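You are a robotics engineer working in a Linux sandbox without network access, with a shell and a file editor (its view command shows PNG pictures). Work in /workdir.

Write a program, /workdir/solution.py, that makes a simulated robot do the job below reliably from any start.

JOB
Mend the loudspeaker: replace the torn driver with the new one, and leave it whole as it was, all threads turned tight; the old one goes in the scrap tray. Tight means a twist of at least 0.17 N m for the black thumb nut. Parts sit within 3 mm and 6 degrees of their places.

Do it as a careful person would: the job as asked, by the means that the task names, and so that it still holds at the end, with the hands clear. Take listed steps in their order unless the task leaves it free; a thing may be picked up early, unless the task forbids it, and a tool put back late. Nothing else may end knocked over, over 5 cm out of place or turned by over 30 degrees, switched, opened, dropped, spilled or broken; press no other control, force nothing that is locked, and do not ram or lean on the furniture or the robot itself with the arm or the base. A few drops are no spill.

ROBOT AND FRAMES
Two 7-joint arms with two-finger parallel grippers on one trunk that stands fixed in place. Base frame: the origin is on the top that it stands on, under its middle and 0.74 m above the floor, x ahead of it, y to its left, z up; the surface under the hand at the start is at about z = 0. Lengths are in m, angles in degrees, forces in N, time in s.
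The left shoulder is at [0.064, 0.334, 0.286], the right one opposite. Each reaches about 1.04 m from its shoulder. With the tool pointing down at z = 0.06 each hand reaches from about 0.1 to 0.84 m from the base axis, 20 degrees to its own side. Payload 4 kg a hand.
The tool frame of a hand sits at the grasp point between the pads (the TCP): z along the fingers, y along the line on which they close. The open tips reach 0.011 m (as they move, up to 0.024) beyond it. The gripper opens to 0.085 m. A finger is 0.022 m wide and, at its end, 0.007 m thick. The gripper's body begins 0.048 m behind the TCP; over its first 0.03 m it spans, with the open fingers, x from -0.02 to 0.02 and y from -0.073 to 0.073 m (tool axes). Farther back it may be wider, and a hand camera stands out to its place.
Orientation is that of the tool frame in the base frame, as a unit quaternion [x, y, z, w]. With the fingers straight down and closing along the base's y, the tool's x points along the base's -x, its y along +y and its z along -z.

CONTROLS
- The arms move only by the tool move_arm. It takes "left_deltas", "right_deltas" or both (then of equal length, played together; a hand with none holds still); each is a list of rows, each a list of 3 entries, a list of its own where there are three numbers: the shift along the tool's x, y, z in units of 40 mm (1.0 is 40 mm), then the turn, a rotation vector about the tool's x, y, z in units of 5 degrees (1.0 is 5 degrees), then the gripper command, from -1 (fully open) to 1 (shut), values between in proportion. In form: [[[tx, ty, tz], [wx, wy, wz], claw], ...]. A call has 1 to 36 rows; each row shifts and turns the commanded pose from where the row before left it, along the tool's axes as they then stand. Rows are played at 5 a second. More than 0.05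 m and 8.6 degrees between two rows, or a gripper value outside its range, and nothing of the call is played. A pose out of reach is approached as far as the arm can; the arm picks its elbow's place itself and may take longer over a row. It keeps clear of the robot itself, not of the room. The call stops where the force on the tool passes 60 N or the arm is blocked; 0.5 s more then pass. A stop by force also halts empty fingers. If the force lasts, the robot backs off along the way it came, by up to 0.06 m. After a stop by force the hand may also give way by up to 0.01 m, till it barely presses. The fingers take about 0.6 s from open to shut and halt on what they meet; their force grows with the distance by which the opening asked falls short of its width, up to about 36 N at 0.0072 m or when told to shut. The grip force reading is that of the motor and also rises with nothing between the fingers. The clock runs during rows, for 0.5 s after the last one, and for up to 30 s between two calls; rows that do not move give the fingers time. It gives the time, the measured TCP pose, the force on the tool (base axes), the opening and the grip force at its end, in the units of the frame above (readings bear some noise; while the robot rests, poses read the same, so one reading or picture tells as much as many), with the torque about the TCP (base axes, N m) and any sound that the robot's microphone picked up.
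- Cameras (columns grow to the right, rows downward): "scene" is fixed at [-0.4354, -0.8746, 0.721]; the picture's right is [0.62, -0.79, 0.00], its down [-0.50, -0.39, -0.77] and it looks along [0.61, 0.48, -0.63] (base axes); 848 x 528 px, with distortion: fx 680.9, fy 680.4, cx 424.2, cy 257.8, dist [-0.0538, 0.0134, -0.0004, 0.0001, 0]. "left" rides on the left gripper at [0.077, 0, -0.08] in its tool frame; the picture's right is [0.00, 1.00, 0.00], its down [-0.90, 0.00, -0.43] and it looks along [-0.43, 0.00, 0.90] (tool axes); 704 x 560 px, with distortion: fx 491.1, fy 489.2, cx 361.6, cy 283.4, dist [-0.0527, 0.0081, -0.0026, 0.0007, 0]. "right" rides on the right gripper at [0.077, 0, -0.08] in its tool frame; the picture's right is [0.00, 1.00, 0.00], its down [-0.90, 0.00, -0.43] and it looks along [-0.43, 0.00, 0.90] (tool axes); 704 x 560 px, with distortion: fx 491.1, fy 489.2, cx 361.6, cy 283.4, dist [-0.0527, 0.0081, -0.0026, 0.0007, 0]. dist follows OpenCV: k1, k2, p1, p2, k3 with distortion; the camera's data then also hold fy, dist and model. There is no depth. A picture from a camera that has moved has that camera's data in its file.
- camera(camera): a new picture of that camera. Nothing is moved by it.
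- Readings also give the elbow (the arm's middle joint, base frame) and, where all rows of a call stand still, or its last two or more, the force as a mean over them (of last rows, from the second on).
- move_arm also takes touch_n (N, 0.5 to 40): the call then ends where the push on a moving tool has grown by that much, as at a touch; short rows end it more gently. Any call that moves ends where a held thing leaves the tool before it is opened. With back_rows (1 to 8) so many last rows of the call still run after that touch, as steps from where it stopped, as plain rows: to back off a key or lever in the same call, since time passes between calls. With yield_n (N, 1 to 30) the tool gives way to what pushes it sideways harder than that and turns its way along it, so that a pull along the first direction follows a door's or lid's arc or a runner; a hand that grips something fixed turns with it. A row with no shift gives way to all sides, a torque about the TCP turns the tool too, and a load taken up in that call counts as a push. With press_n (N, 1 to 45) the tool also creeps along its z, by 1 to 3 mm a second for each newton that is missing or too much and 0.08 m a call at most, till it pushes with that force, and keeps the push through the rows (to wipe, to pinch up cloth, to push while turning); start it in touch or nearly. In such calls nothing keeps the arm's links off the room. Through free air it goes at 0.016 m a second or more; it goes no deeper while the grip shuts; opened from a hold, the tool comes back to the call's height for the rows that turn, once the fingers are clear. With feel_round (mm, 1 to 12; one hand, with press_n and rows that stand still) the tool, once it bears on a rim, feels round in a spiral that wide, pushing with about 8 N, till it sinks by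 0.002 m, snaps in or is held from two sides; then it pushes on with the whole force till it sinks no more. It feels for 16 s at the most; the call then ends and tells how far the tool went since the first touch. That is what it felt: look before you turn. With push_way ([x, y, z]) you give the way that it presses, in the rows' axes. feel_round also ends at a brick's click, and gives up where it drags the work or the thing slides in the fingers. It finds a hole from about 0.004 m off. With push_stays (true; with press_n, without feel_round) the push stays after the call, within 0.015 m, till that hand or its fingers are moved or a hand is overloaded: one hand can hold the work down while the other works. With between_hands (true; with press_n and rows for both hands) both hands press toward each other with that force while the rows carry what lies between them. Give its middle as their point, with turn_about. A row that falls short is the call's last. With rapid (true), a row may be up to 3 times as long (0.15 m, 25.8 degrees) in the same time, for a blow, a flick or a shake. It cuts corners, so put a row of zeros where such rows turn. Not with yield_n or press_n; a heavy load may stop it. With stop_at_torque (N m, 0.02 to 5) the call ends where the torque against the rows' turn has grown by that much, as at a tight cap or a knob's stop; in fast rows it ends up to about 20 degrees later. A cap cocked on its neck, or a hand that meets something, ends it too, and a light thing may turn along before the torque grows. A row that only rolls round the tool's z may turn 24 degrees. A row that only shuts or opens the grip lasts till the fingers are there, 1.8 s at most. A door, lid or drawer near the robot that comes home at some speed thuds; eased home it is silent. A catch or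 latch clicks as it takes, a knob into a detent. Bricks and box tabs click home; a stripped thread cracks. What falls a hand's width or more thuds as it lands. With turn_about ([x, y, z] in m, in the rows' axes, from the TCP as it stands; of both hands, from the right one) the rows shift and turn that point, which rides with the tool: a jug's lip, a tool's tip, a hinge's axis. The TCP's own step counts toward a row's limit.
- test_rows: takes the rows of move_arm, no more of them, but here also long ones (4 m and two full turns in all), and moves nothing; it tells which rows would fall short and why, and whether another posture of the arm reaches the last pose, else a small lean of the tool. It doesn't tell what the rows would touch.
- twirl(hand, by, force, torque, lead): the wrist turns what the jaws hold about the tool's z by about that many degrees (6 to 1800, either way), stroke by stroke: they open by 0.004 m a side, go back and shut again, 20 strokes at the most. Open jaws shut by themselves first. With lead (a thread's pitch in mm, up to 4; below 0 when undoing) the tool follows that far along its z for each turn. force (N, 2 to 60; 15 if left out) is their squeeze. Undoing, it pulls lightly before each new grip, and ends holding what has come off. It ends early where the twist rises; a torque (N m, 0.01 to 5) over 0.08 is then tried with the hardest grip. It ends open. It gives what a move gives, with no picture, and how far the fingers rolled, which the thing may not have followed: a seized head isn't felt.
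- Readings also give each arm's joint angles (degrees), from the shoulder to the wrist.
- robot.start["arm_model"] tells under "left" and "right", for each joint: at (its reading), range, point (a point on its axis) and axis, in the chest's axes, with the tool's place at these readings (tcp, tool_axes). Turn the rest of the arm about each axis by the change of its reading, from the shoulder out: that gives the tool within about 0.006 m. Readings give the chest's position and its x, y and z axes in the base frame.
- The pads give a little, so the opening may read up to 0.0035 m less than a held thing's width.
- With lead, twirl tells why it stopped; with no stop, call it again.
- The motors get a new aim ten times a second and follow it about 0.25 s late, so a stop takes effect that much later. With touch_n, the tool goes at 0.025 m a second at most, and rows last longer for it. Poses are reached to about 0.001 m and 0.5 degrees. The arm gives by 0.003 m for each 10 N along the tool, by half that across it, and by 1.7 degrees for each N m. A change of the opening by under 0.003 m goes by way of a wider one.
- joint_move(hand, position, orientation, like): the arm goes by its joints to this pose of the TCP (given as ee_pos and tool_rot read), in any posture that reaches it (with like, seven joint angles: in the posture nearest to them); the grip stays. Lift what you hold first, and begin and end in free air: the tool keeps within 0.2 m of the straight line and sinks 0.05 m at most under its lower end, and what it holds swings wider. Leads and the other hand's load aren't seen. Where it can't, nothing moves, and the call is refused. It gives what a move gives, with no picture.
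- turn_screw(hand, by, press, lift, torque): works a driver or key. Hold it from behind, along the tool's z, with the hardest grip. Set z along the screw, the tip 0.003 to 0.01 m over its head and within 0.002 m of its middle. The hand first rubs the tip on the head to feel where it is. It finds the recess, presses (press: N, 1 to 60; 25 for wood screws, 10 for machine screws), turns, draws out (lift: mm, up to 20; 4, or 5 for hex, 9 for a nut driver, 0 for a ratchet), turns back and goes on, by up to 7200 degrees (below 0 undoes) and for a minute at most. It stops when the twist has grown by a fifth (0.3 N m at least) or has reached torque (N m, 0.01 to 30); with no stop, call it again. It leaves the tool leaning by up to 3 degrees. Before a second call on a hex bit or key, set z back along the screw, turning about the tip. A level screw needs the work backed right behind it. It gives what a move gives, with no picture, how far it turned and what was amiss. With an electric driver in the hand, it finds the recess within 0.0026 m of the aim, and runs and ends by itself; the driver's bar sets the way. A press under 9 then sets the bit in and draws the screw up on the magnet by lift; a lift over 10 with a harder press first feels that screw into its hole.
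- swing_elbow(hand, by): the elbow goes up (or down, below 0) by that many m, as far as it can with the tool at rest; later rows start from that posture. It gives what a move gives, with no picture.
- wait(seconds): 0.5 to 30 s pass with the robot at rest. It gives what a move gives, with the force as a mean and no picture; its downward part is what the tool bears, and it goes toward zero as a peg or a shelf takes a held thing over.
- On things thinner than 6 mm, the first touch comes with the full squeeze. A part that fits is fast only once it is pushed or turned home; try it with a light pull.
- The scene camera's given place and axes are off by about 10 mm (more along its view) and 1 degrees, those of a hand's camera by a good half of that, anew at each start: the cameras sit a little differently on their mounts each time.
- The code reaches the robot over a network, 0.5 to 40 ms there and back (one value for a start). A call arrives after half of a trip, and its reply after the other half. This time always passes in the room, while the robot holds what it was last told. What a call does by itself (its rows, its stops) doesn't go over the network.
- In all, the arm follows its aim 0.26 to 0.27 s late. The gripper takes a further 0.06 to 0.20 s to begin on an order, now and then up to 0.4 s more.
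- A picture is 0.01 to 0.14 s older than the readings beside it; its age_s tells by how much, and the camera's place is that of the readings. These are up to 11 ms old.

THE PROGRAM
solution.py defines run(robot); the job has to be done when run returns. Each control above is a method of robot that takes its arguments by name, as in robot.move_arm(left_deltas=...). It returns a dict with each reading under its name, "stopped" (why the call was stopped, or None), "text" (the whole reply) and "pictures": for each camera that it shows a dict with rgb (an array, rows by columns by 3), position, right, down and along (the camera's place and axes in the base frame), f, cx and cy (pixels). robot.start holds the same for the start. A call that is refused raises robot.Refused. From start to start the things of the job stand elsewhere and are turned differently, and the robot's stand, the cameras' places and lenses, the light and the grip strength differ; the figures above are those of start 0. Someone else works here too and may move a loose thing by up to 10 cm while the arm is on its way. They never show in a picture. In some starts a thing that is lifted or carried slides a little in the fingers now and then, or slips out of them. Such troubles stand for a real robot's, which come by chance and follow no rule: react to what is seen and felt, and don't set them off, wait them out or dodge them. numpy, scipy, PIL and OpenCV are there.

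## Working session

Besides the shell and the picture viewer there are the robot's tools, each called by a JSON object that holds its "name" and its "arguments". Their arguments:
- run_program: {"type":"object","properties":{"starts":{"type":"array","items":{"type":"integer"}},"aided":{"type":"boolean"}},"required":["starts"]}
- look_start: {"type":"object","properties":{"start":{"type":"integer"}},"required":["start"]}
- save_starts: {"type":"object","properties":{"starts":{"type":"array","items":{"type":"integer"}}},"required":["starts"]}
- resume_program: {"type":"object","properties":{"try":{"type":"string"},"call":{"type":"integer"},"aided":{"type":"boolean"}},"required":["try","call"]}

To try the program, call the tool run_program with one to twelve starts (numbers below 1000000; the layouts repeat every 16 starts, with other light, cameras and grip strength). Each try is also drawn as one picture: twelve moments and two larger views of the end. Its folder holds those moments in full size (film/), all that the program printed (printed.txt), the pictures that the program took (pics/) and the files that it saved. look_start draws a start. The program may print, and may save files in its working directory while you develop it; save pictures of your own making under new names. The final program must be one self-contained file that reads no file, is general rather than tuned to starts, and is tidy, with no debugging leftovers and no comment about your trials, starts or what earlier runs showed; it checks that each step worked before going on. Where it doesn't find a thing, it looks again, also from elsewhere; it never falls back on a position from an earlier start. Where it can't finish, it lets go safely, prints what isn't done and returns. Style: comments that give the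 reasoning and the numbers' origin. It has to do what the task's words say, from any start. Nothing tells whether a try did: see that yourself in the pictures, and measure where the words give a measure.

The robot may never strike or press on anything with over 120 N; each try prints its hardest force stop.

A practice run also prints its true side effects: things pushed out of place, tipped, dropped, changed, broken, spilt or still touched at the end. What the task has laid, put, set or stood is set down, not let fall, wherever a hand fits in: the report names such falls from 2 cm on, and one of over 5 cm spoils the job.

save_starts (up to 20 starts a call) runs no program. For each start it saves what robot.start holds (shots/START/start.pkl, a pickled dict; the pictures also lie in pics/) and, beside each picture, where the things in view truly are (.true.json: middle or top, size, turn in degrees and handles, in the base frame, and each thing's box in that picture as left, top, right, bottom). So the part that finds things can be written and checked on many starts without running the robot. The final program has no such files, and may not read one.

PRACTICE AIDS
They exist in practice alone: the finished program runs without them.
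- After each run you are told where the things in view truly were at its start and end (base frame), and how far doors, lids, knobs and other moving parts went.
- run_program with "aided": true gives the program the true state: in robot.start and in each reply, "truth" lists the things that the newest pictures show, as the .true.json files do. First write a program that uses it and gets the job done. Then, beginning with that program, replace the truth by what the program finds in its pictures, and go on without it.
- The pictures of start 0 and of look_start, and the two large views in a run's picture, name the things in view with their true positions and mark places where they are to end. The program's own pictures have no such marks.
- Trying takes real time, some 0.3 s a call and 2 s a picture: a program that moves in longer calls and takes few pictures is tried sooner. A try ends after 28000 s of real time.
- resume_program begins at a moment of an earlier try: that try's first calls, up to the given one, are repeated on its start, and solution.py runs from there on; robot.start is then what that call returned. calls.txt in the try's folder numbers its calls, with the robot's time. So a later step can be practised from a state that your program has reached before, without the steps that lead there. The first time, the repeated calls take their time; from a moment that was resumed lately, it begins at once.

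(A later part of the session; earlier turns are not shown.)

```bash
cd /workdir; cat dev/src/f_scout.py dev/src/d_bench.py
```

```text
# ---------------------------------------------------------------- finding things

def camera_poses(target, yaws, tilts, distances, sides=0):
    """Tool poses that show target at some distances, and some focal lengths to the side. It is
    held a little above the picture's middle, clear of the fingers."""
    yaw, tilt, distance, side = np.stack(np.meshgrid(yaws, tilts, distances, sides), -1).reshape(-1, 4).T
    sight = np.c_[side, np.full(len(side), -0.06), np.ones(len(side))] * distance[:, None]
    return poses_with(CAMERA + sight @ CAMERA_AXES.T, target, yaw, tilt), np.c_[distance, side]


class Scout(Pilot):
    """Finds the things of the job in the cameras' pictures, and finds them again."""

    def hide_arms(self, picture, pieces):
        """The links' shapes are rough, so what has a colour within them is not hidden."""
        picture.hidden |= picture.cover(pieces + STANDS) & ~(picture.wood | picture.red | picture.yellow)

    def look(self, arm):
        """A hand camera's picture, with the robot and what the hand holds left out."""
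        picture = Picture(self.robot.camera(camera=arm.side)["pictures"][arm.side], arm.mount)
        arm.read_camera(picture.data)
        picture.hidden |= picture.cover([piece @ arm.axes.T + arm.place for piece in hand_pieces(arm.width)[:4]])
        if arm.hold:
            self.see_hold(arm, picture)
        self.hide_arms(picture, arm.covers()[:1] + self.other(arm).covers())
        return picture

    def hints(self, thing):
        """Where the scene camera, which is good to a few cm, sees something like it."""
        picture = Picture(self.robot.camera(camera="scene")["pictures"]["scene"])
        self.hide_arms(picture, [piece for arm in self.arms for piece in arm.covers()])
        tone = table_tone([picture], PROBES)
        if tone is None:
            return []
        table, middle = picture.table(tone), np.array([0.15, 0])
        if thing is self.bench.new:
            return yellow_cones(picture, table, middle, 0.85)[:3]
        outline, colour, period = (BOX, picture.wood, 90) if thing is BOX else (TRAY, picture.red, 180)
        return [pose[:2] for _, pose in find_boxes(picture, outline, colour, table, middle, 0.85, period)[:3]]

    def view(self, target, distances, close=False, unlike=()):
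        """Take a hand's camera to where it sees target well, and from another side than some
        earlier pictures; returns the arm and its picture."""
        poses, sights = camera_poses(target, np.arange(-180, 180, 15), (-15, 0, 12, 25, 35), distances)
        eyes = placed(CAMERA[None], poses)[:, 0]
        against = 8 * self.bench.screens(eyes, target) - poses[:, 4] / 25 + 15 * sights[:, 0]
        for picture in unlike:    # lines of sight 35 degrees apart give a good depth
            apart = length((eyes - target) / sights[:, :1] - (picture.place - target) / length(picture.place - target))
            against += 10 * np.maximum(1 - apart / 0.6, 0)
        # No look is worth going where the hand might touch something. A lost part may stand
        # on the grille, 0.14 high.
        clear = self.bench.suspicion(placed(np.concatenate(hand_pieces(FULL_OPENING)), poses)) == 0
        against[poses[:, 2] < np.where(clear & close, 0.18, HIGH)] = np.inf
        arms = [arm for arm in self.arms if arm.hold] or [arm for arm in self.arms if arm.mount.any() or not close]

        def go():
            options = []
            for arm in arms:
                own = arm.unwound(poses)
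                # A change of arms takes time; the first to work is the one that is nearer.
                change = 4 * (arm is not self.busy) if self.busy else 20 * length(target[:2] - arm.column)
                rolled = ((own[:, 3] - arm.outward(own)) / 150) ** 2    # which makes the elbow drift
                cost = self.cost(arm, own, arm.width) + arm.effort(own) + against + change + rolled
                options.append((cost.min(), arm, own[cost.argmin()]))
            cost, arm, pose = min(options, key=lambda option: option[0])
            if np.isinf(cost):
                raise NoWay("no camera gets there")
            self.travel(arm, pose)
            return arm, self.look(arm)
        return persist(go)

    def roam(self, spots):
        """Pictures from high above some spots, each with its bare table, which goes on the map."""
        for spot in spots:
            target = np.r_[spot[:2], 0]
            cell = cell_of(target)
            if from_stands(target) < 0.02 or (self.bench.steepest[cell] > 0.8 and self.bench.leeway[0][cell] < -0.08):
                continue
            try:
                arm, picture = self.view(target, (0.44, 0.48, 0.54))
            except NoWay:
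                continue
            if arm.tone is None:
                probes = [circle(radius, 0, spot[:2]) for radius in (0.1, 0.14, 0.18)]
                arm.tone = table_tone([picture], np.concatenate([PROBES, *probes]))
            if arm.tone is not None:
                table = picture.table(arm.tone)
                self.bench.carve(picture, table)
                yield picture, table

    def search(self, thing, last):
        """Pictures of ever more places where a thing may be: where it was, where the scene
        camera hints at it, and all round the cabinet (or the robot, if that isn't known)."""
        def spots():
            if last is not None:
                yield last
            hints = self.hints(thing) if thing in (BOX, TRAY, self.bench.new) else []
            yield from hints
            for spot in hints[:1] if last is None else [last]:
                yield from circle(0.12, 0, spot[:2], 4)
            if self.bench.cabinet is None:
                for arm in self.arms:
                    yield from arm.column + 0.22 * heading(arm.outward(arm.pose) + np.array([0, 55, -55, -110, 110]))
            else:
                for radius, count in ((0.2, 6), (0.38, 10)):
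                    yield from circle(radius, 0, self.bench.cabinet[:2], count)
        return self.roam(spots())

    def see_cabinet(self, picture):
        pose, share = fit([picture], [BOX], upright_at(0), self.bench.cabinet, (0.01, 0.01, 5))
        if share > 0.55:
            self.bench.set_cabinet(pose)
        return share > 0.55

    def see_tray(self, picture):
        pose, share = fit([picture], [TRAY], upright_at(0), self.bench.tray, (0.01, 0.01, 5))
        if share > 0.55:
            self.bench.tray = pose
        return share > 0.55

    def see_part(self, picture, part):
        foot, yaw, share = fit_part(picture, part.kind, part.foot, part.yaw)
        if share > FITS:
            part.foot, part.yaw = foot, yaw
        return share > FITS

    def see_hold(self, arm, picture):
        """Measure how the part sits in the fingers, and keep it out of the rest of the picture."""
        hold = arm.hold
        if not arm.grips(hold.kind):
            raise Dropped(f"{hold.part.name} is not in the fingers")
        hold.sure = not hold.kind.lean and fit_hold(picture, hold, arm.axes, arm.place)
        picture.hidden |= picture.cover(hold.kind.placed(arm.axes @ hold.axes(), arm.place + arm.axes @ hold.foot))

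    def find_cabinet(self):
        bench = self.bench
        for picture, table in self.search(BOX, bench.cabinet):
            for _, guess in find_boxes(picture, BOX, picture.wood, table, picture.place, 0.5, 90):
                # The camera may still be 1 cm off its given place, so the height is left open.
                pose, share = fit([picture], [BOX], upright_at(0), np.r_[guess, 0], (0.01, 0.01, 8, 0.008))
                # The box looks the same from four sides; only one has no wood where the studs are.
                feet = np.concatenate([circle(0.001, CABINET_TOP + 0.002, stud, 6) for stud in STUDS])
                wood = [picture.sample(picture.wood, feet @ spin(pose[2] + turn).T + pose[[0, 1, 3]], 0.5).mean()
                        for turn in (0, 90, 180, 270)]
                if share > 0.55 and abs(pose[3]) < 0.025 and np.diff(np.sort(wood))[0] > 0.2:
                    bench.set_cabinet(pose[:3] + (0, 0, 90 * np.argmin(wood)))
                    bench.refresh()
                    return
        raise Trouble("the cabinet is not to be seen")

    def spot_tray(self, picture, table):
        for _, guess in find_boxes(picture, TRAY, picture.red, table, picture.place, 0.5, 180):
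            pose, share = fit([picture], [TRAY], upright_at(0), np.r_[guess, 0], (0.01, 0.01, 8, 0.008))
            if share > 0.55 and abs(pose[3]) < 0.025:
                self.bench.tray = pose[:3]
                return True
        return False

    def find_tray(self):
        if not any(self.spot_tray(*seen) for seen in self.search(TRAY, self.bench.tray)):
            raise Trouble("the scrap tray is not to be seen")
        self.bench.refresh()

    def traces(self, picture, table, part):
        """The pixels that may be a lost part's. What else looks like it is hidden."""
        bench, kind = self.bench, part.kind.upright
        alike = [TERMINALS @ spin(bench.cabinet[2]).T + bench.in_cabinet(np.zeros(3))]
        for other in bench.parts:
            if other.foot is not None and (other.kind is NUT or not other.mounted):
                alike += other.kind.placed(spin(other.yaw), other.foot)
        if kind is RING:
            alike.append(TRAY.pieces[0] @ spin(bench.tray[2]).T + np.r_[bench.tray[:2], 0])
        picture.hidden |= picture.cover(alike)
        traces = picture.red if kind is RING else ~(table | picture.wood | picture.red)
        if kind in (NUT, DRIVER):    # lit from above, black is hardly darker than the table
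            span = int(2 * kind.width * picture.focal[0] / picture.place[2])
            traces = np.clip(picture.darkness(span) / 0.3 - 0.3, picture.yellow, 1) * ~(picture.wood | picture.red)
        return traces * (picture.hidden == 0)

    def likely(self, picture, table, part, near, reach):
        """Spots where the part may be, each after a score that is over 0.7 for most true ones."""
        bench, kind = self.bench, part.kind.upright
        if not part.handled:
            return [(1 - length(spot[:2] - near[:2]) / 2, spot) for spot in yellow_cones(picture, table, near, reach)]
        traces, covered = self.traces(picture, table, part), ndimage.binary_erosion(bench.large, iterations=2)
        cabinet = np.r_[BOX.pieces[0], drum(GRILLE.radius, 0, 0.11)] @ spin(bench.cabinet[2]).T
        ours = table | picture.red | (picture.cover([cabinet + bench.in_cabinet(np.zeros(3))]) > 0)

        def around(image, points):
            return picture.sample(image, points[..., None, :] + circle(kind.radius + 0.02, 0, count=12), 0.6).mean(-1)

        def allowed(z, points):    # at the rim of floor or leaflet, half of what lies round is not plain
            rests = (np.abs(bench.ground(points) - z) < 0.01) & ~covered[cell_of(points)]
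            return rests * np.clip(around(ours | picture.wood, points) / 0.3 - 1.6, 0, 1)

        def score(spot):    # the dark gap to the table next door has edges like a part's
            middle = spot + UP * kind.height / 2
            return tumbles([picture], kind, middle, [kind.lies])[0][0] - 0.4 * max(0.8 - around(ours, middle), 0)
        # A ring, seen edge-on, fills a quarter of its patch.
        spots = [np.r_[spot, z] for z in (0, CABINET_TOP) for spot in seeds(
            picture, traces, z + kind.height / 2, 1.1 * kind.width, near, reach, 0.2, partial(allowed, z))]
        return [(score(spot), spot) for spot in spots]

    def examine(self, part, spot):
        """Look closely at a spot; True if the part is there. One that has been handled may rest
        anyhow and on anything, which takes pictures from three sides to tell."""
        bench, kind, pictures, traces = self.bench, part.kind.upright, [], []
        for _ in range(3 if part.handled else 1):
            arm, picture = self.view(spot + UP * 0.02, (0.2, 0.24, 0.28, 0.32, 0.36, 0.44, 0.5), True, pictures)
            table = picture.smooth if arm.tone is None else picture.table(arm.tone)
            if bench.screens(picture.place[None], spot + UP * 0.02) > 0:
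                picture.hidden |= picture.wood
            pictures.append(picture)
            traces.append(self.traces(picture, table, part) if part.handled else None)

        def merit(rest):    # driver and ring have nearly the same outline upside down, but not the same height
            return rest[2] - min(25 * abs(rest[0][2] - bench.ground(rest[0])), 0.1) - (rest[0][2] < -0.004)
        if part.handled:
            rests = [rest for point in (spot + UP * kind.height / 2, *sightings(pictures, traces, kind.width, spot))
                     for rest in fit_fallen(pictures, kind, point)]
        else:
            rests = [(*fit_part(picture, kind, guess), kind)
                     for guess in [*yellow_cones(picture, table, spot, 0.025)[:1], spot]]
        best = max(rests, key=merit, default=None)
        if best is None or merit(best) < FITS:
            return False
        (part.foot, yaw, _, part.kind), part.examined = best, part.handled
        part.yaw += wrap(yaw - part.yaw, part.kind.period)
        if abs(part.foot[2] - bench.ground(part.foot)) < 0.003:
            part.foot[2] = bench.ground(part.foot)
        offset = part.foot - bench.in_cabinet(part.socket)
        part.mounted = part.kind is kind and length(offset[:2]) < 0.003 and offset[2] < 0.003
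        bench.set_cabinet(bench.cabinet)
        return True

    def find_part(self, part, near):
        """Find a part that isn't where it was thought to be."""
        part.lose(near)
        leads, tried = [(0.69, near)] if part.handled and near[2] <= TRAY_FLOOR else [], []    # it may still be there
        for count, (picture, table) in enumerate(self.search(part, near)):
            self.bench.refresh()
            leads += self.likely(picture, table, part, picture.place if near is None else near, 0.4)
            # The longer the search goes on, the fainter a lead that is worth a close look.
            fresh = (spot for score, spot in sorted(leads, key=lambda lead: -lead[0])
                     if score > 0.7 - 0.02 * count and all(length(spot - other) > 0.02 for other in tried))
            for spot in islice(fresh, 2):
                tried.append(spot)
                with suppress(NoWay):
                    if self.examine(part, spot):
                        return self.bench.refresh()
        raise Trouble(f"{part.name} is not to be seen")

    def calibrate(self, arm):
        """Find the camera's true seat, which is some 6 mm and 0.6 degrees from the given one:
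        look at the grille's holes from very different places, and make the views agree."""
        grille = self.bench.grille
        poses, sights = camera_poses(grille.foot + UP * GRILLE.height, np.arange(-180, 180, 15),
                                     (-12, 0, 15, 30), (0.14, 0.22), (-0.25, 0, 0.25))
        poses = arm.unwound(poses)
        cost = self.cost(arm, poses, arm.width)
        good = cost < cost.min() + 3
        poses, traits = poses[good], np.c_[poses[:, 3:] / (70, 30), sights / (0.06, 0.5)][good]
        chosen = [cost[good].argmin()] if good.any() else []
        while 0 < len(chosen) < 8:
            chosen.append(length(traits[:, None] - traits[chosen]).min(1).argmax())
        views = []
        for pose in sorted(poses[chosen], key=lambda pose: pose[3] * np.sign(poses[:, 3].mean() - arm.pose[3])):
            try:
                self.travel(arm, pose)
            except Replan:
                continue
            picture = self.look(arm)
            match = match_dots(picture, spin(grille.yaw), grille.foot, 0.035)
            if match is not None:
                views.append((picture, *match[2:]))
        if len(views) < 5:
            raise Trouble(f"the {arm.side} camera has too few views of the grille")
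        leeway = np.r_[np.full(3, 0.006), np.full(3, 0.01), 0.02, 0.02, 10]
        guess = np.r_[np.zeros(6), grille.foot[:2], grille.yaw]

        def errors(scaled):
            values, misses = guess + scaled * leeway, [scaled]
            axes, foot = upright_at(grille.foot[2])(values[6:])
            for picture, points, pixels in views:
                picture.remount(values[:6])
                misses.append((picture.pixel(points @ axes.T + foot) - pixels).ravel())
            return np.concatenate(misses)

        best = least_squares(errors, np.zeros(9), loss="soft_l1", f_scale=0.5)
        if best.fun.std() > 1:    # px; a third of that is usual
            raise Trouble("the grille moved while it was looked at")
        arm.mount = (best.x * leeway)[:6]

    def survey(self):
        """Find cabinet, tray and new driver, and the bare table between them."""
        bench = self.bench
        self.find_cabinet()
        if not self.busy.mount.any():
            self.calibrate(self.busy)
        driver = []
        for picture, table in self.roam([bench.cabinet, *circle(0.2, 0, bench.cabinet[:2], 6)]):
            self.see_cabinet(picture)
            if bench.tray is None:
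                self.spot_tray(picture, table)
            driver += self.likely(picture, table, bench.new, bench.cabinet, 0.5)
            bench.refresh()
        if bench.tray is None:
            self.find_tray()
        self.find_part(bench.new, driver[0][1] if driver else None)


# ---------------------------------------------------------------- what is known of the table

CELL, LEVEL = 0.01, 0.035
CORNER = np.array([-0.6, -1.1])
CELLS = block(*[np.arange(count) * CELL + start for count, start in zip((165, 220), CORNER)], 0).reshape(165, 220, 3)
LEVELS = 8       # 0.28 in all; the leaflet, which is the tallest thing, is 0.265 high
HIGH = 0.33      # at this height of the TCP the hand and its load pass over everything
PROBES = np.concatenate([circle(radius, 0, at) for radius in (0.08, 0.12, 0.16, 0.2, 0.25)
                         for at in (*COLUMNS.values(), (0, 0))])


def from_post(points, at, radius, top):
    return np.maximum(length(points[..., :2] - at[:2]) - radius, points[..., 2] - top)


def from_edges(points, pose, half):
    return (np.abs((points[..., :2] - pose[:2]) @ spin(pose[2])[:2, :2]) - half).max(-1)


def from_pole(points):
    """The pole between the arms leans back by 15 degrees."""
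    lean = np.clip(points[..., 2] - 0.08, 0, 0.8) * np.tan(np.radians(15))
    return np.hypot(points[..., 0] + lean, points[..., 1]) - 0.025


def from_stands(points):
    """Distance to the arms' columns, and to the pole with its foot and bracket."""
    return np.min([*(from_post(points, at, 0.047, 0.34) for at in COLUMNS.values()),
                   from_pole(points), from_post(points, np.zeros(2), 0.047, 0.07),
                   np.maximum(from_edges(points, np.array([-0.03, 0, 0]), (0.095, 0.033)), points[..., 2] - 0.12)], 0)


STANDS = [drum(0.05, 0, 0.07), block((-0.125, 0.065), (-0.035, 0.035), (0.07, 0.12)),
          np.r_[circle(0.028, 0.08), circle(0.028, 0.88, (-0.214, 0))]]    # as pictures show them


def signed_distance(inside):
    return CELL * (ndimage.distance_transform_edt(inside) - ndimage.distance_transform_edt(~inside))


def cell_of(points):
    index = np.clip(np.rint((points[..., :2] - CORNER) / CELL).astype(int), 0, np.array(CELLS.shape[:2]) - 1)
    return index[..., 0], index[..., 1]


class Bench:
    """Where the things of the job are, and a map of the rest: the space that a camera has
    looked through onto bare table is empty, and all other space is suspect."""

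    def __init__(self, open_spots):
        self.nuts = [Part(f"nut {k + 1}", NUT, np.r_[stud, NUT.seat]) for k, stud in enumerate(STUDS)]
        self.grille = Part("the grille", GRILLE, UP * GRILLE.seat)
        self.ring = Part("the spacer ring", RING, UP * RING.seat)
        self.torn = Part("the torn driver", DRIVER, UP * DRIVER.seat)
        self.new = Part("the new driver", DRIVER, UP * DRIVER.seat, mounted=False)
        self.parts = [*self.nuts, self.grille, self.ring, self.torn, self.new]
        self.cabinet = self.tray = None    # each (x, y, yaw)
        self.open_spots = open_spots       # places that are known to be clear of the wall
        self.empty = np.zeros((LEVELS, *CELLS.shape[:2]), bool)
        self.covered = np.ones(CELLS.shape[:2], bool)    # as the steepest look at a cell had it
        self.steepest = np.zeros(CELLS.shape[:2])
        self.shunned = []                  # spots that turned out not to be bare
        self.refresh()

    def in_cabinet(self, socket):
        return np.r_[self.cabinet[:2], 0] + spin(self.cabinet[2]) @ socket

    def set_cabinet(self, pose):
        self.cabinet = pose
        for part in self.parts:
            if part.mounted:
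                part.foot, part.yaw = self.in_cabinet(part.socket), pose[2]

    def ground(self, points):
        """The height at which a loose part would rest."""
        return (CABINET_TOP * (from_edges(points, self.cabinet, CABINET_HALF) < 0)
                + TRAY_FLOOR * (from_edges(points, self.tray, TRAY_HALF) < 0))

    def loose(self):
        return [part for part in self.parts if not part.mounted and part.foot is not None]

    def carve(self, picture, table):
        """The leaflet is a leaning sheet. A slanting look finds table under it, so the steepest
        one decides; and edge-on it is a mere line, so the table's rim counts only low down."""
        steep = picture.shows(CELLS) * picture.place[2] / length(CELLS - picture.place)
        self.covered = np.where(steep > self.steepest, picture.sample(table, CELLS) == 0, self.covered)
        self.steepest = np.maximum(steep, self.steepest)
        inner = cv2.erode(table.astype(np.uint8), np.ones((15, 15), np.uint8))
        for level in range(LEVELS):
            self.empty[level] |= picture.sample(inner if level else table, CELLS + UP * level * LEVEL) > 0

    def footprints(self, margin):
        """The cells on or beside the things whose shape is known."""
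        near = from_stands(CELLS + UP * 0.05) < margin
        if self.cabinet is not None:
            near |= from_edges(CELLS, self.cabinet, CABINET_HALF + 0.014) < margin
        if self.tray is not None:
            near |= from_edges(CELLS, self.tray, TRAY_HALF) < margin
        for part in self.loose():
            near |= from_post(CELLS, part.foot, part.kind.radius, 1) < margin
        return near

    def refresh(self):
        """Work out, level by level, how far each cell is from suspect space."""
        known = self.footprints(0.025)
        # What covers a patch 0.1 wide is none of the parts, nor its shadow.
        covered = (self.covered | ndimage.binary_closing(self.covered)) & ~known
        self.large = covered & (signed_distance(signed_distance(covered) > 0.05) > -0.08)
        self.bare = ndimage.binary_opening(ndimage.binary_closing(self.empty[0]) & ~self.large, iterations=2)
        # Over all things only the wall is in the way, and it lies beyond the table's edge.
        # A hand, which is 0.08 wide each way, fits where it started and over the job's things,
        # and an arm is mounted with room for its shoulder to turn.
        roomy = [*self.open_spots, *(part.foot for part in self.loose()), *[self.tray] * (self.tray is not None)]
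        room = [circle(radius, 0, at[:2], 12)[:, :2]
                for radius, places in ((0.08, roomy), (0.13, COLUMNS.values())) for at in places]
        if self.cabinet is not None:
            patches, _ = ndimage.label(self.bare | known)
            self.bare &= patches == patches[cell_of(self.cabinet)]
            room += [circle(0.18, 0, self.cabinet[:2], 12)[:, :2], CELLS[self.bare][:, :2]]
        corners = np.stack(cell_of(np.concatenate(room))[::-1], 1).astype(np.int32)
        room = cv2.fillConvexPoly(np.zeros(CELLS.shape[:2], np.uint8), cv2.convexHull(corners), 1) > 0
        # Small things don't overhang, so what is empty low down is empty higher up as well.
        clear = ndimage.binary_closing(np.logical_or.accumulate(self.empty | known, 0), np.ones((1, 3, 3)), 2)
        clear[:, self.large] = False
        clear[1:] |= self.empty[1:]
        self.leeway = np.array([signed_distance(level & room) for level in [*clear, room]])

    def suspicion(self, points):
        """How near some points come to suspect space: 0 at 2 cm from it, 1 at 3 cm within."""
        level = np.clip((points[..., 2] / LEVEL).astype(int), 0, LEVELS)
        return np.maximum(0.02 - self.leeway[(level, *cell_of(points))].min(-1), 0) / 0.05

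    def gaps(self, points, but):
        """For each known thing but one, how far the points are from it."""
        yield points[..., 2]
        if self.cabinet is not None:
            yield np.maximum(from_edges(points, self.cabinet, CABINET_HALF + 0.002), points[..., 2] - CABINET_TOP)
            yield from_post(points, self.in_cabinet(np.array([0, -0.06, 0])), 0.028, 0.045)    # terminals
            # A stud is thin enough to pass between the hand's points, so it is taken larger.
            for stud in STUDS:
                yield from_post(points, self.in_cabinet(np.r_[stud, 0]), 0.006, STUD_TOP + 0.008)
        if self.tray is not None:
            # Its wall is taken thicker outwards, or fingers might pinch it with what lies inside.
            yield np.maximum(np.abs(from_edges(points, self.tray, TRAY_HALF - 0.0015)) - 0.0055,
                             points[..., 2] - TRAY_RIM)
        for part in self.parts:
            # Ring and driver lie within the studs, and the fingers go round them.
            if part is not but and part.foot is not None and (not part.mounted or part.kind in (NUT, GRILLE)):
                radius = GRILLE.width / 2 if part.kind is GRILLE and part.mounted else part.kind.radius
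                yield from_post(points, part.foot, radius, part.foot[2] + part.kind.height)

    def room(self, points):
        """How far points are from where the wall may be."""
        return self.leeway[LEVELS][cell_of(points)]

    def beyond(self, poses):
        """How far the hand stands out of the room that is known to be clear of the wall."""
        points = placed(np.concatenate(hand_pieces(FULL_OPENING)), np.array(poses))
        return np.maximum(-self.room(points).min(1) - 0.015, 0)

    def walled(self, links):
        """The cost of elbow and wrist being near where the wall may be. They are 0.07 and 0.05
        in radius, and the elbow drifts by up to 0.07."""
        return ((np.maximum((0.14, 0.08) - self.room(links[:, 1:3]), 0) / 0.025) ** 2).sum(1)

    def daring(self, links):
        """Whether forearm or hand, which lie low if the hand is steep, reach into suspect space."""
        spine = np.concatenate([np.linspace(links[:, k], links[:, k + 1], 8, axis=1) for k in (1, 2)], 1)
        girth = spine[:, :-2, None] + circle(0.05, -0.05, count=6)
        return (self.suspicion(girth).max(1) > 0.5) | (self.room(links[:, 1]) < 0.1)

    def hazard(self, poses, opening, but=None, load=None, venture=0.0):
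        """The cost of the hand's nearness to things at each pose, inf where it would touch.
        load is points, in the tool frame, of what it carries; venture is how far it may be
        beyond the known room if nothing else will do."""
        if not len(poses):
            return np.zeros(0)
        points = placed(np.concatenate(hand_pieces(opening) + ([] if load is None else [load])), poses)
        stands = from_stands(points).min(1)
        cost = np.where(stands > 0.004, 2 * (np.maximum(0.06 - stands, 0) / 0.04) ** 2, np.inf)
        for gap in self.gaps(points, but):
            gap = gap.min(1)
            cost += np.where(gap > 0.0008, (np.maximum(0.02 - gap, 0) / 0.02) ** 2, np.inf)
        beyond = self.beyond(poses)
        suspicion = self.suspicion(points)
        cost += 2 * suspicion + 10 * np.clip(suspicion - 0.6, 0, 1) + 20 * (beyond > 0)
        return np.where(beyond > venture, np.inf, cost)

    def screens(self, eyes, target):
        """For some places of a camera: 0 if cabinet and robot leave target in the clear, and
        up to 1 as they come near to hiding it."""
        points = target + (eyes - target)[:, None] * np.linspace(0.05, 1, 20)[:, None]
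        gaps = from_stands(points)
        if self.cabinet is not None and from_edges(target, self.cabinet, CABINET_HALF) > 0:
            gaps = np.minimum(gaps, np.maximum(from_edges(points, self.cabinet, CABINET_HALF), points[..., 2] - 0.1))
        return np.clip(1 - gaps.min(1) / 0.03, 0, 1)

    def spots(self, kind):
        """Bare places to park a part, and what speaks against each: little room round it, a
        long way from the cabinet, or something unknown in between (the leaflet's far side)."""
        rim = signed_distance(self.bare | self.footprints(0.02))[::2, ::2].ravel() - kind.radius
        room = signed_distance(~self.footprints(0))[::2, ::2].ravel() - kind.radius
        cells = CELLS[::2, ::2].reshape(-1, 3)
        good = self.bare[::2, ::2].ravel() & (rim > 0.015) & (room > 0.025)
        for spot in self.shunned:
            good &= length(cells - spot) > 0.05
        cells, rim, room = cells[good], rim[good], room[good]
        way = np.r_[self.cabinet[:2], 0] - cells
        between = self.leeway[0][cell_of(cells[:, None] + way[:, None] * np.linspace(0, 1, 20)[:, None])].min(1)
        cost = (np.maximum(0.07 - rim, 0) / 0.03 + np.maximum(0.06 - room, 0) / 0.02
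                + np.maximum(0.14 - from_stands(cells), 0) / 0.04 + 3 * length(way) + np.maximum(-between, 0) / 0.01)
        chosen = []
        for index in np.argsort(cost):
            if len(chosen) < 40 and (length(cells[chosen] - cells[index]) > 0.035).all():
                chosen.append(index)
        return cells[chosen], cost[chosen]
```

```bash
cd /workdir; sed -n 80,215p dev/src/g_job.py; cat dev/src/e_pilot.py
```

```text
            for after, price in zip(map(hold.swung, ends), prices):
                if min(SWINGS) <= after.tilt <= max(SWINGS) and cost + price < least:
                    more, put, foot = self.best_placing(arm, after, goals, YAWS[::4])
                    if cost + price + more < least:
                        best, least = (arm, hold, take, put, foot, after.kind), cost + price + more
        if best is None:
            raise NoWay(f"no grip gets hold of {part.name} as it lies")
        return best

    def plan_turning(self, nut, choices):
        """The arm, the hold, the yaws and the easiest of them, for strokes that are long and
        easy. In strokes of over 192 degrees the arm swings its elbow far out to help the wrist."""
        seat, best, least = self.bench.in_cabinet(nut.socket), None, np.inf
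        for arm, tilt in choices:
            hold = Hold.planned(nut, tilt)
            yaws = bearing(seat[:2] - arm.column) + np.arange(-20, 21) * ROW_TURN
            cost = self.grips_at(arm, hold, seat, yaws)[1] + abs(tilt) / 4 + 0.5 * (arm is not self.busy)
            if not nut.mounted and not arm.hold:
                cost += self.grips_at(arm, hold, nut.foot, YAWS[::2])[1].min()
            for rows in range(6, 25):
                worst = np.lib.stride_tricks.sliding_window_view(cost, rows + 1).max(1) + 80 / rows
                if worst.min() < least:
                    span = slice(worst.argmin(), worst.argmin() + rows + 1)
                    best, least = (arm, hold, yaws[span], yaws[span][cost[span].argmin()]), worst.min()
        if best is None:
            raise NoWay(f"no hand can turn {nut.name}")
        return best

    def stroke_ends(self, arm, hold, yaws):
        """The least and the greatest of some yaws that the robot says a hand at a nut gets to."""
        foot, ends = hold.part.foot, []
        self.make_room(arm, list(hold.poses(foot, yaws)))
        for side in (yaws[yaws < arm.pose[3] - 1][::-1], yaws[yaws > arm.pose[3] + 1]):
            side = np.r_[arm.pose[3], side]
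            for poses in (hold.poses(foot, side), hold.hover(hold.poses(foot, side), foot)):
                crowded = np.flatnonzero(np.isinf(self.crowding(arm, poses, [self.other(arm).pose])))
                for short in (arm.first_short(poses), *crowded[:1]):
                    if short is not None:
                        side = side[:max(short - 1, 1)]
            ends.append(side[-1])
        return ends

    def turning_choices(self):
        return [(arm, tilt) for tilt in (0, 5, -5, 10, -10) for arm in self.arms]

    def ready(self, arm):
        """An arm's camera is measured before the arm first works. Then the plan is made anew."""
        if not arm.mount.any():
            self.calibrate(arm)
            raise Replan("the arm has been elsewhere meanwhile")

    # ---- taking and setting down

    def close_in(self, arm, hold, yaw):
        """From above a part, look at it and bring the open fingers round it."""
        part, kind = hold.part, hold.kind
        arm.grip(kind.width + SPARE)
        picture = self.look(arm)
        if part.mounted and not self.see_cabinet(picture):
            self.find_cabinet()
            raise Replan("the cabinet was moved")
        # A nut on its stud is best placed by the cabinet, whose long edges fit to 0.1 mm. So
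        # is any other part that sits in it too crooked to be recognised. A fallen part may be
        # hidden from here.
        if not (part.mounted and kind is NUT or self.see_part(picture, part) or part.mounted or part.examined):
            self.find_part(part, part.foot)
            raise Replan(f"{part.name} was moved")
        if kind.lean:
            yaw += wrap(part.yaw - hold.turn - yaw, kind.period)
        pose = arm.unwound(hold.poses(part.foot, yaw))[0]
        arm.move(raised(pose, arm.pose[2] - pose[2]))
        arm.move(raised(pose, kind.height - hold.lowest() + 0.005), step=0.02)
        part.handled = True
        if arm.creep(pose[2]):
            arm.blocked.append(pose)
            raise Trouble(f"the fingers met something beside {part.name}")

    def shut(self, arm, part):
        arm.grip(0)
        if not arm.grips(part.kind):
            part.lose(part.foot)
            raise Trouble(f"the fingers shut to {arm.width:.3f} on {part.name}")

    def draw_out(self, arm, kind, z):
        """Lift a gripped part to where the hand is at height z; False if it holds fast, and then
        the hand is back where it was. The cabinet tips at a pull of 4 N on a stud, and lifts at
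        8 N in its middle, where a driver's 1.5 N come on top."""
        pose, force = arm.pose, 2.5 if kind is NUT else 5.5
        stuck = arm.creep(min(pose[2] + 0.004, z), 0.0006, force) or arm.creep(z, 0.0012, force + 0.5)
        if stuck:
            arm.move(pose, step=0.002)
        return not stuck

    def take_up(self, arm, hold):
        """Lift the gripped part; False if it holds fast."""
        part, kind, pose = hold.part, hold.kind, arm.pose
        foot = (part.foot - arm.place) @ arm.axes * (1, 0, 1)    # the fingers centre it
        arm.hold = Hold(part, kind, foot, hold.tilt, part.yaw - arm.measured()[3] if kind is GRILLE else hold.turn)
        if part.mounted and not self.draw_out(arm, kind, pose[2] + kind.entry - kind.seat + 0.004):
            arm.hold = None
            return False
        above = hold.hover(pose, part.foot)
        part.lose(part.foot)
        self.bench.refresh()
        arm.move(above, step=0.01)
        self.look(arm)
        return True

    def locate(self, part):
        """Find a part if it was lost, and stand it up if it has fallen over and is no scrap."""
        for _ in range(6):
            if part.foot is None and not self.holder(part):
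                self.find_part(part, part.last)
            if not part.kind.lean or part is self.bench.torn:
                return
            self.put(self.holder(part) or self.pick(part, ON_TABLE, []), ON_TABLE)
        raise Trouble(f"{part.name} does not stand up")

    def pick(self, part, where, choices):
        def go():
            if part.kind.lean and where is IN_PLACE:
                raise Trouble(f"{part.name} has fallen over")
            arm, hold, take, put, foot, end = self.plan_pick(part, where, choices)
            self.ready(arm)
            above = hold.hover(take, part.foot)
            self.travel(arm, above, [take, *self.route(arm, above, hold.hover(put, foot)), put])
            self.close_in(arm, hold, take[3])
            return arm, hold, end
        arm, hold, end = persist(go)
        self.shut(arm, part)
        if not self.take_up(arm, hold):
            raise Trouble(f"{part.name} is stuck")
        part.shifts = part.shifts + 1 if end.lean and end is part.kind else 0
        if end is not part.kind:
            arm.hold, part.kind = arm.hold.swung(end), end
        return arm
# ---------------------------------------------------------------- getting about

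def persist(action):
    """Plan and try an action until the robot agrees that its poses are in reach."""
    for _ in range(25):
        try:
            return action()
        except Replan:
            pass
    raise NoWay("no arm gets there")


class Pilot:
    """Takes the hands from place to place, clear of the things and of each other."""

    def __init__(self, robot):
        self.robot = robot
        self.arms = [Arm(robot, side) for side in COLUMNS]
        self.busy = None    # the arm that moved last
        self.bench = Bench([arm.place[:2] for arm in self.arms]
                           + [np.array(robot.start["pictures"]["scene"]["position"][:2])])

    def other(self, arm):
        return self.arms[arm is self.arms[0]]

    def cost(self, arm, poses, opening, **options):
        """What speaks against each pose: the arm's strain, the hand or the elbow being near
        things, and the arm being near the pole or the other arm's shoulder."""
        cost = arm.strain(poses)
        able = np.isfinite(cost)
        links = arm.links(poses[able])
        apart = length(links[:, 2, :2] - self.other(arm).column)
        cost[able] += (self.bench.hazard(poses[able], opening, **options)
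                       + self.bench.walled(links) + (np.maximum(0.25 - apart, 0) / 0.1) ** 2
                       + (np.maximum(0.17 - from_pole(arm.bones(poses[able])).min(1), 0) / 0.06) ** 2)
        steep = np.flatnonzero(able & (np.abs(poses[:, 4]) > STEEP))
        cost[steep[self.bench.daring(arm.links(poses[steep]))]] = np.inf
        return cost

    def crowding(self, arm, poses, others):
        """The cost of an arm's nearness, at each pose, to the other arm at any of its poses."""
        own, theirs = arm.bones(np.array(poses)), self.other(arm).bones(np.array(others))
        gaps = np.min([cKDTree(theirs[:, k]).query(own)[0] - radius for k, radius in enumerate(BALLS)], 0) - BALLS
        return np.where(gaps.min(1) > 0.012, ((np.maximum(0.15 - gaps, 0) / 0.05) ** 2).mean(1), np.inf)

    def route(self, arm, start, goal, others=()):
        """The way up, round the arm's column and down again, no higher than it has to be, and
        clear of the other arm if that has to stay in some poses."""
        def polar(pose):
            outward = arm.outward(pose)
            return np.r_[length(pose[:2] - arm.column), outward, pose[2], pose[3] - outward, pose[4]]

        apart = length(goal[:3] - start[:3])
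        share = np.linspace(0, 1, int(max(apart / 0.025, length(goal[3:] - start[3:]) / 6)) + 2)[:, None]
        # The hand turns in the middle of the way, since there may be little room at its ends.
        # But it does not roll while it is steep.
        tilted = rolled = np.clip(1.5 * share - 0.25, 0, 1)
        if max(start[4], goal[4]) > STEEP:
            rolled = np.clip(2.5 * share - 1.5 * (start[4] > STEEP), 0, 1)
        radius, angle, z, roll, tilt = (polar(start) + np.c_[share, share, share, rolled, tilted]
                                        * (polar(goal) - polar(start))).T
        swell = np.minimum(1.3 * np.sin(np.pi * share[:, 0]), 1)
        load = arm.hold.points() if arm.hold else None
        venture = 1.5 * self.bench.beyond([start, goal]).max()
        best, least = None, np.inf
        # At 0.2 the hand passes over cabinet and nuts. A load is carried as low as it can be.
        for height in (0, *[max(start[2], goal[2])] * bool(arm.hold), 0.2, 0.26, HIGH)[int(apart > 0.03):]:
            for bulge in (0, 0.06, -0.06, 0.12, -0.12, 0.2, -0.2):
                detour, out = 4 * height + 5 * abs(bulge), radius + bulge * swell
                if detour >= least or out.min() < min(radius.min(), 0.15):
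                    continue
                way = arm.within_reach(np.c_[arm.column + out[:, None] * heading(angle),
                                             np.maximum(z, height), roll + angle, tilt])
                hazard = self.bench.hazard(way, arm.width, load=load, venture=venture)
                if others:
                    hazard += self.crowding(arm, way, others)
                if np.isinf(hazard[0]):    # it has to get away from where it is
                    hazard[:np.isfinite(hazard).argmax()] = 5
                cost = hazard + 0.3 * np.minimum(arm.strain(way), 20) + self.bench.walled(arm.links(way))
                if detour + (cost.max() + cost.mean()) / 2 < least:
                    best, least = [*way, way[-1], goal], detour + (cost.max() + cost.mean()) / 2
        if best is None:
            arm.refuse([goal], "no way is clear")
        return [best[0], *best]    # the doubled poses keep the arm from cutting the corners

    def drive(self, arm, way, onward=()):
        """Go along a way, if it and the poses that are to follow are in reach."""
        legs = [leg for leg in (way, list(onward)) if leg]
        rows = [(leg[k], leg[-1]) for leg in legs
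                for k in np.unique(np.linspace(0, len(leg) - 1, 36 // len(legs)).astype(int))]
        short = arm.first_short([pose for pose, _ in rows])
        if short is not None:
            arm.refuse(rows[short], "the robot would fall short")
        arm.trust = 1.0    # a small error in the aim's axes adds up over a long way
        beyond = self.bench.beyond(way)
        sure = np.r_[beyond > beyond[0] + 0.005, True].argmax()    # the rest is gone by touch
        # The arm picks its elbow's place itself. Where a wall may be near, it is watched closely.
        stage = 10 if self.bench.room(arm.links(np.array(way))[:, 1]).min() < 0.25 else sure
        try:
            for first in range(0, sure, stage):
                arm.move(*way[:sure][first:first + stage])
                arm.raise_elbow(0.04 if self.bench.room(arm.elbow) < 0.15 else 0.1)
            # Loads and scatter make up 4 N at the most.
            if length(arm.force) > 10 or (way[sure:] and arm.play(arm.steps(way[sure:], 0.002), touch_n=4)):
                raise Trouble(f"the {arm.side} hand touches something")
        except Dropped:
            raise
        except Trouble:
            arm.blocked.append(way[-1])
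            arm.resync()
            arm.raise_elbow(0.04)
            gone = length(np.array(way)[:, :3] - arm.place).argmin()
            arm.move(*way[gone::-1][:6], step=0.005)
            raise

    def make_room(self, arm, poses):
        """Take the other arm aside if these poses come near it; False if it finds no place."""
        idle = self.other(arm)
        angle, radius, z = block(np.arange(-120, 121, 10), (0.24, 0.31, 0.38, 0.46, 0.55), (HIGH, 0.42)).T
        stands = np.r_[[idle.pose], idle.standing(radius, angle, z)]
        crowding = self.crowding(idle, stands, poses)
        if crowding[0] < 0.2:
            return True
        cost = self.cost(idle, stands, idle.width, venture=0 if idle.blocked else 0.12)
        cost = 0.5 * cost + 2 * crowding + 0.3 * idle.effort(stands)
        cost[0] = min(cost[0], 2 * crowding[0] + 3) - 0.5
        for index in np.argsort(cost)[:25]:
            if cost[index] < cost[0]:
                with suppress(Replan):
                    self.drive(idle, self.route(idle, idle.pose, stands[index], [arm.pose]))
                    return True
        return np.isfinite(cost[0])

    def folded(self, arm):
        """A pose close by in which the upper arm stands upright."""
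        poses = arm.standing(FOREARM, arm.outward(arm.pose) + np.arange(-60, 61, 15), SHOULDER_Z + UPPER_ARM - HAND)
        return poses[(self.cost(arm, poses, arm.width, venture=0.12) + arm.effort(poses)).argmin()]

    def travel(self, arm, goal, onward=()):
        """Go to goal, with the other arm out of the way of that and of the poses to follow."""
        # Working close to its column, an arm may end up with two joints half a turn round,
        # near their ends. From there much is out of its reach.
        if abs(arm.joints[2]) > 100 and length(goal[:3] - arm.pose[:3]) > 0.08:
            with suppress(Replan, self.robot.Refused):
                self.go(arm, self.folded(arm))
                arm.untwist()
        self.go(arm, goal, onward)

    def go(self, arm, goal, onward=()):
        def drive_to(pose, then=()):
            self.drive(arm, self.route(arm, arm.pose, pose, [self.other(arm).pose]), then)

        def has_room():
            return self.make_room(arm, [*self.route(arm, arm.pose, goal)[3:], *onward])
        if not has_room():
            with suppress(Replan):    # this arm may itself be what bars the other's way
                drive_to(self.folded(arm))
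            if not has_room():
                arm.refuse([goal], "the other arm is in the way")
        drive_to(goal, onward)
        self.busy = arm

    def rise(self, arm, z):
        """Go straight up to height z, or as far as the arm gets."""
        if arm.pose[2] < z:
            way = arm.steps(arm.within_reach(raised(arm.pose, z - arm.pose[2])[None]), 0.01)
            arm.move((way[:arm.first_short(way)] or way[:1])[-1], step=0.02)
```

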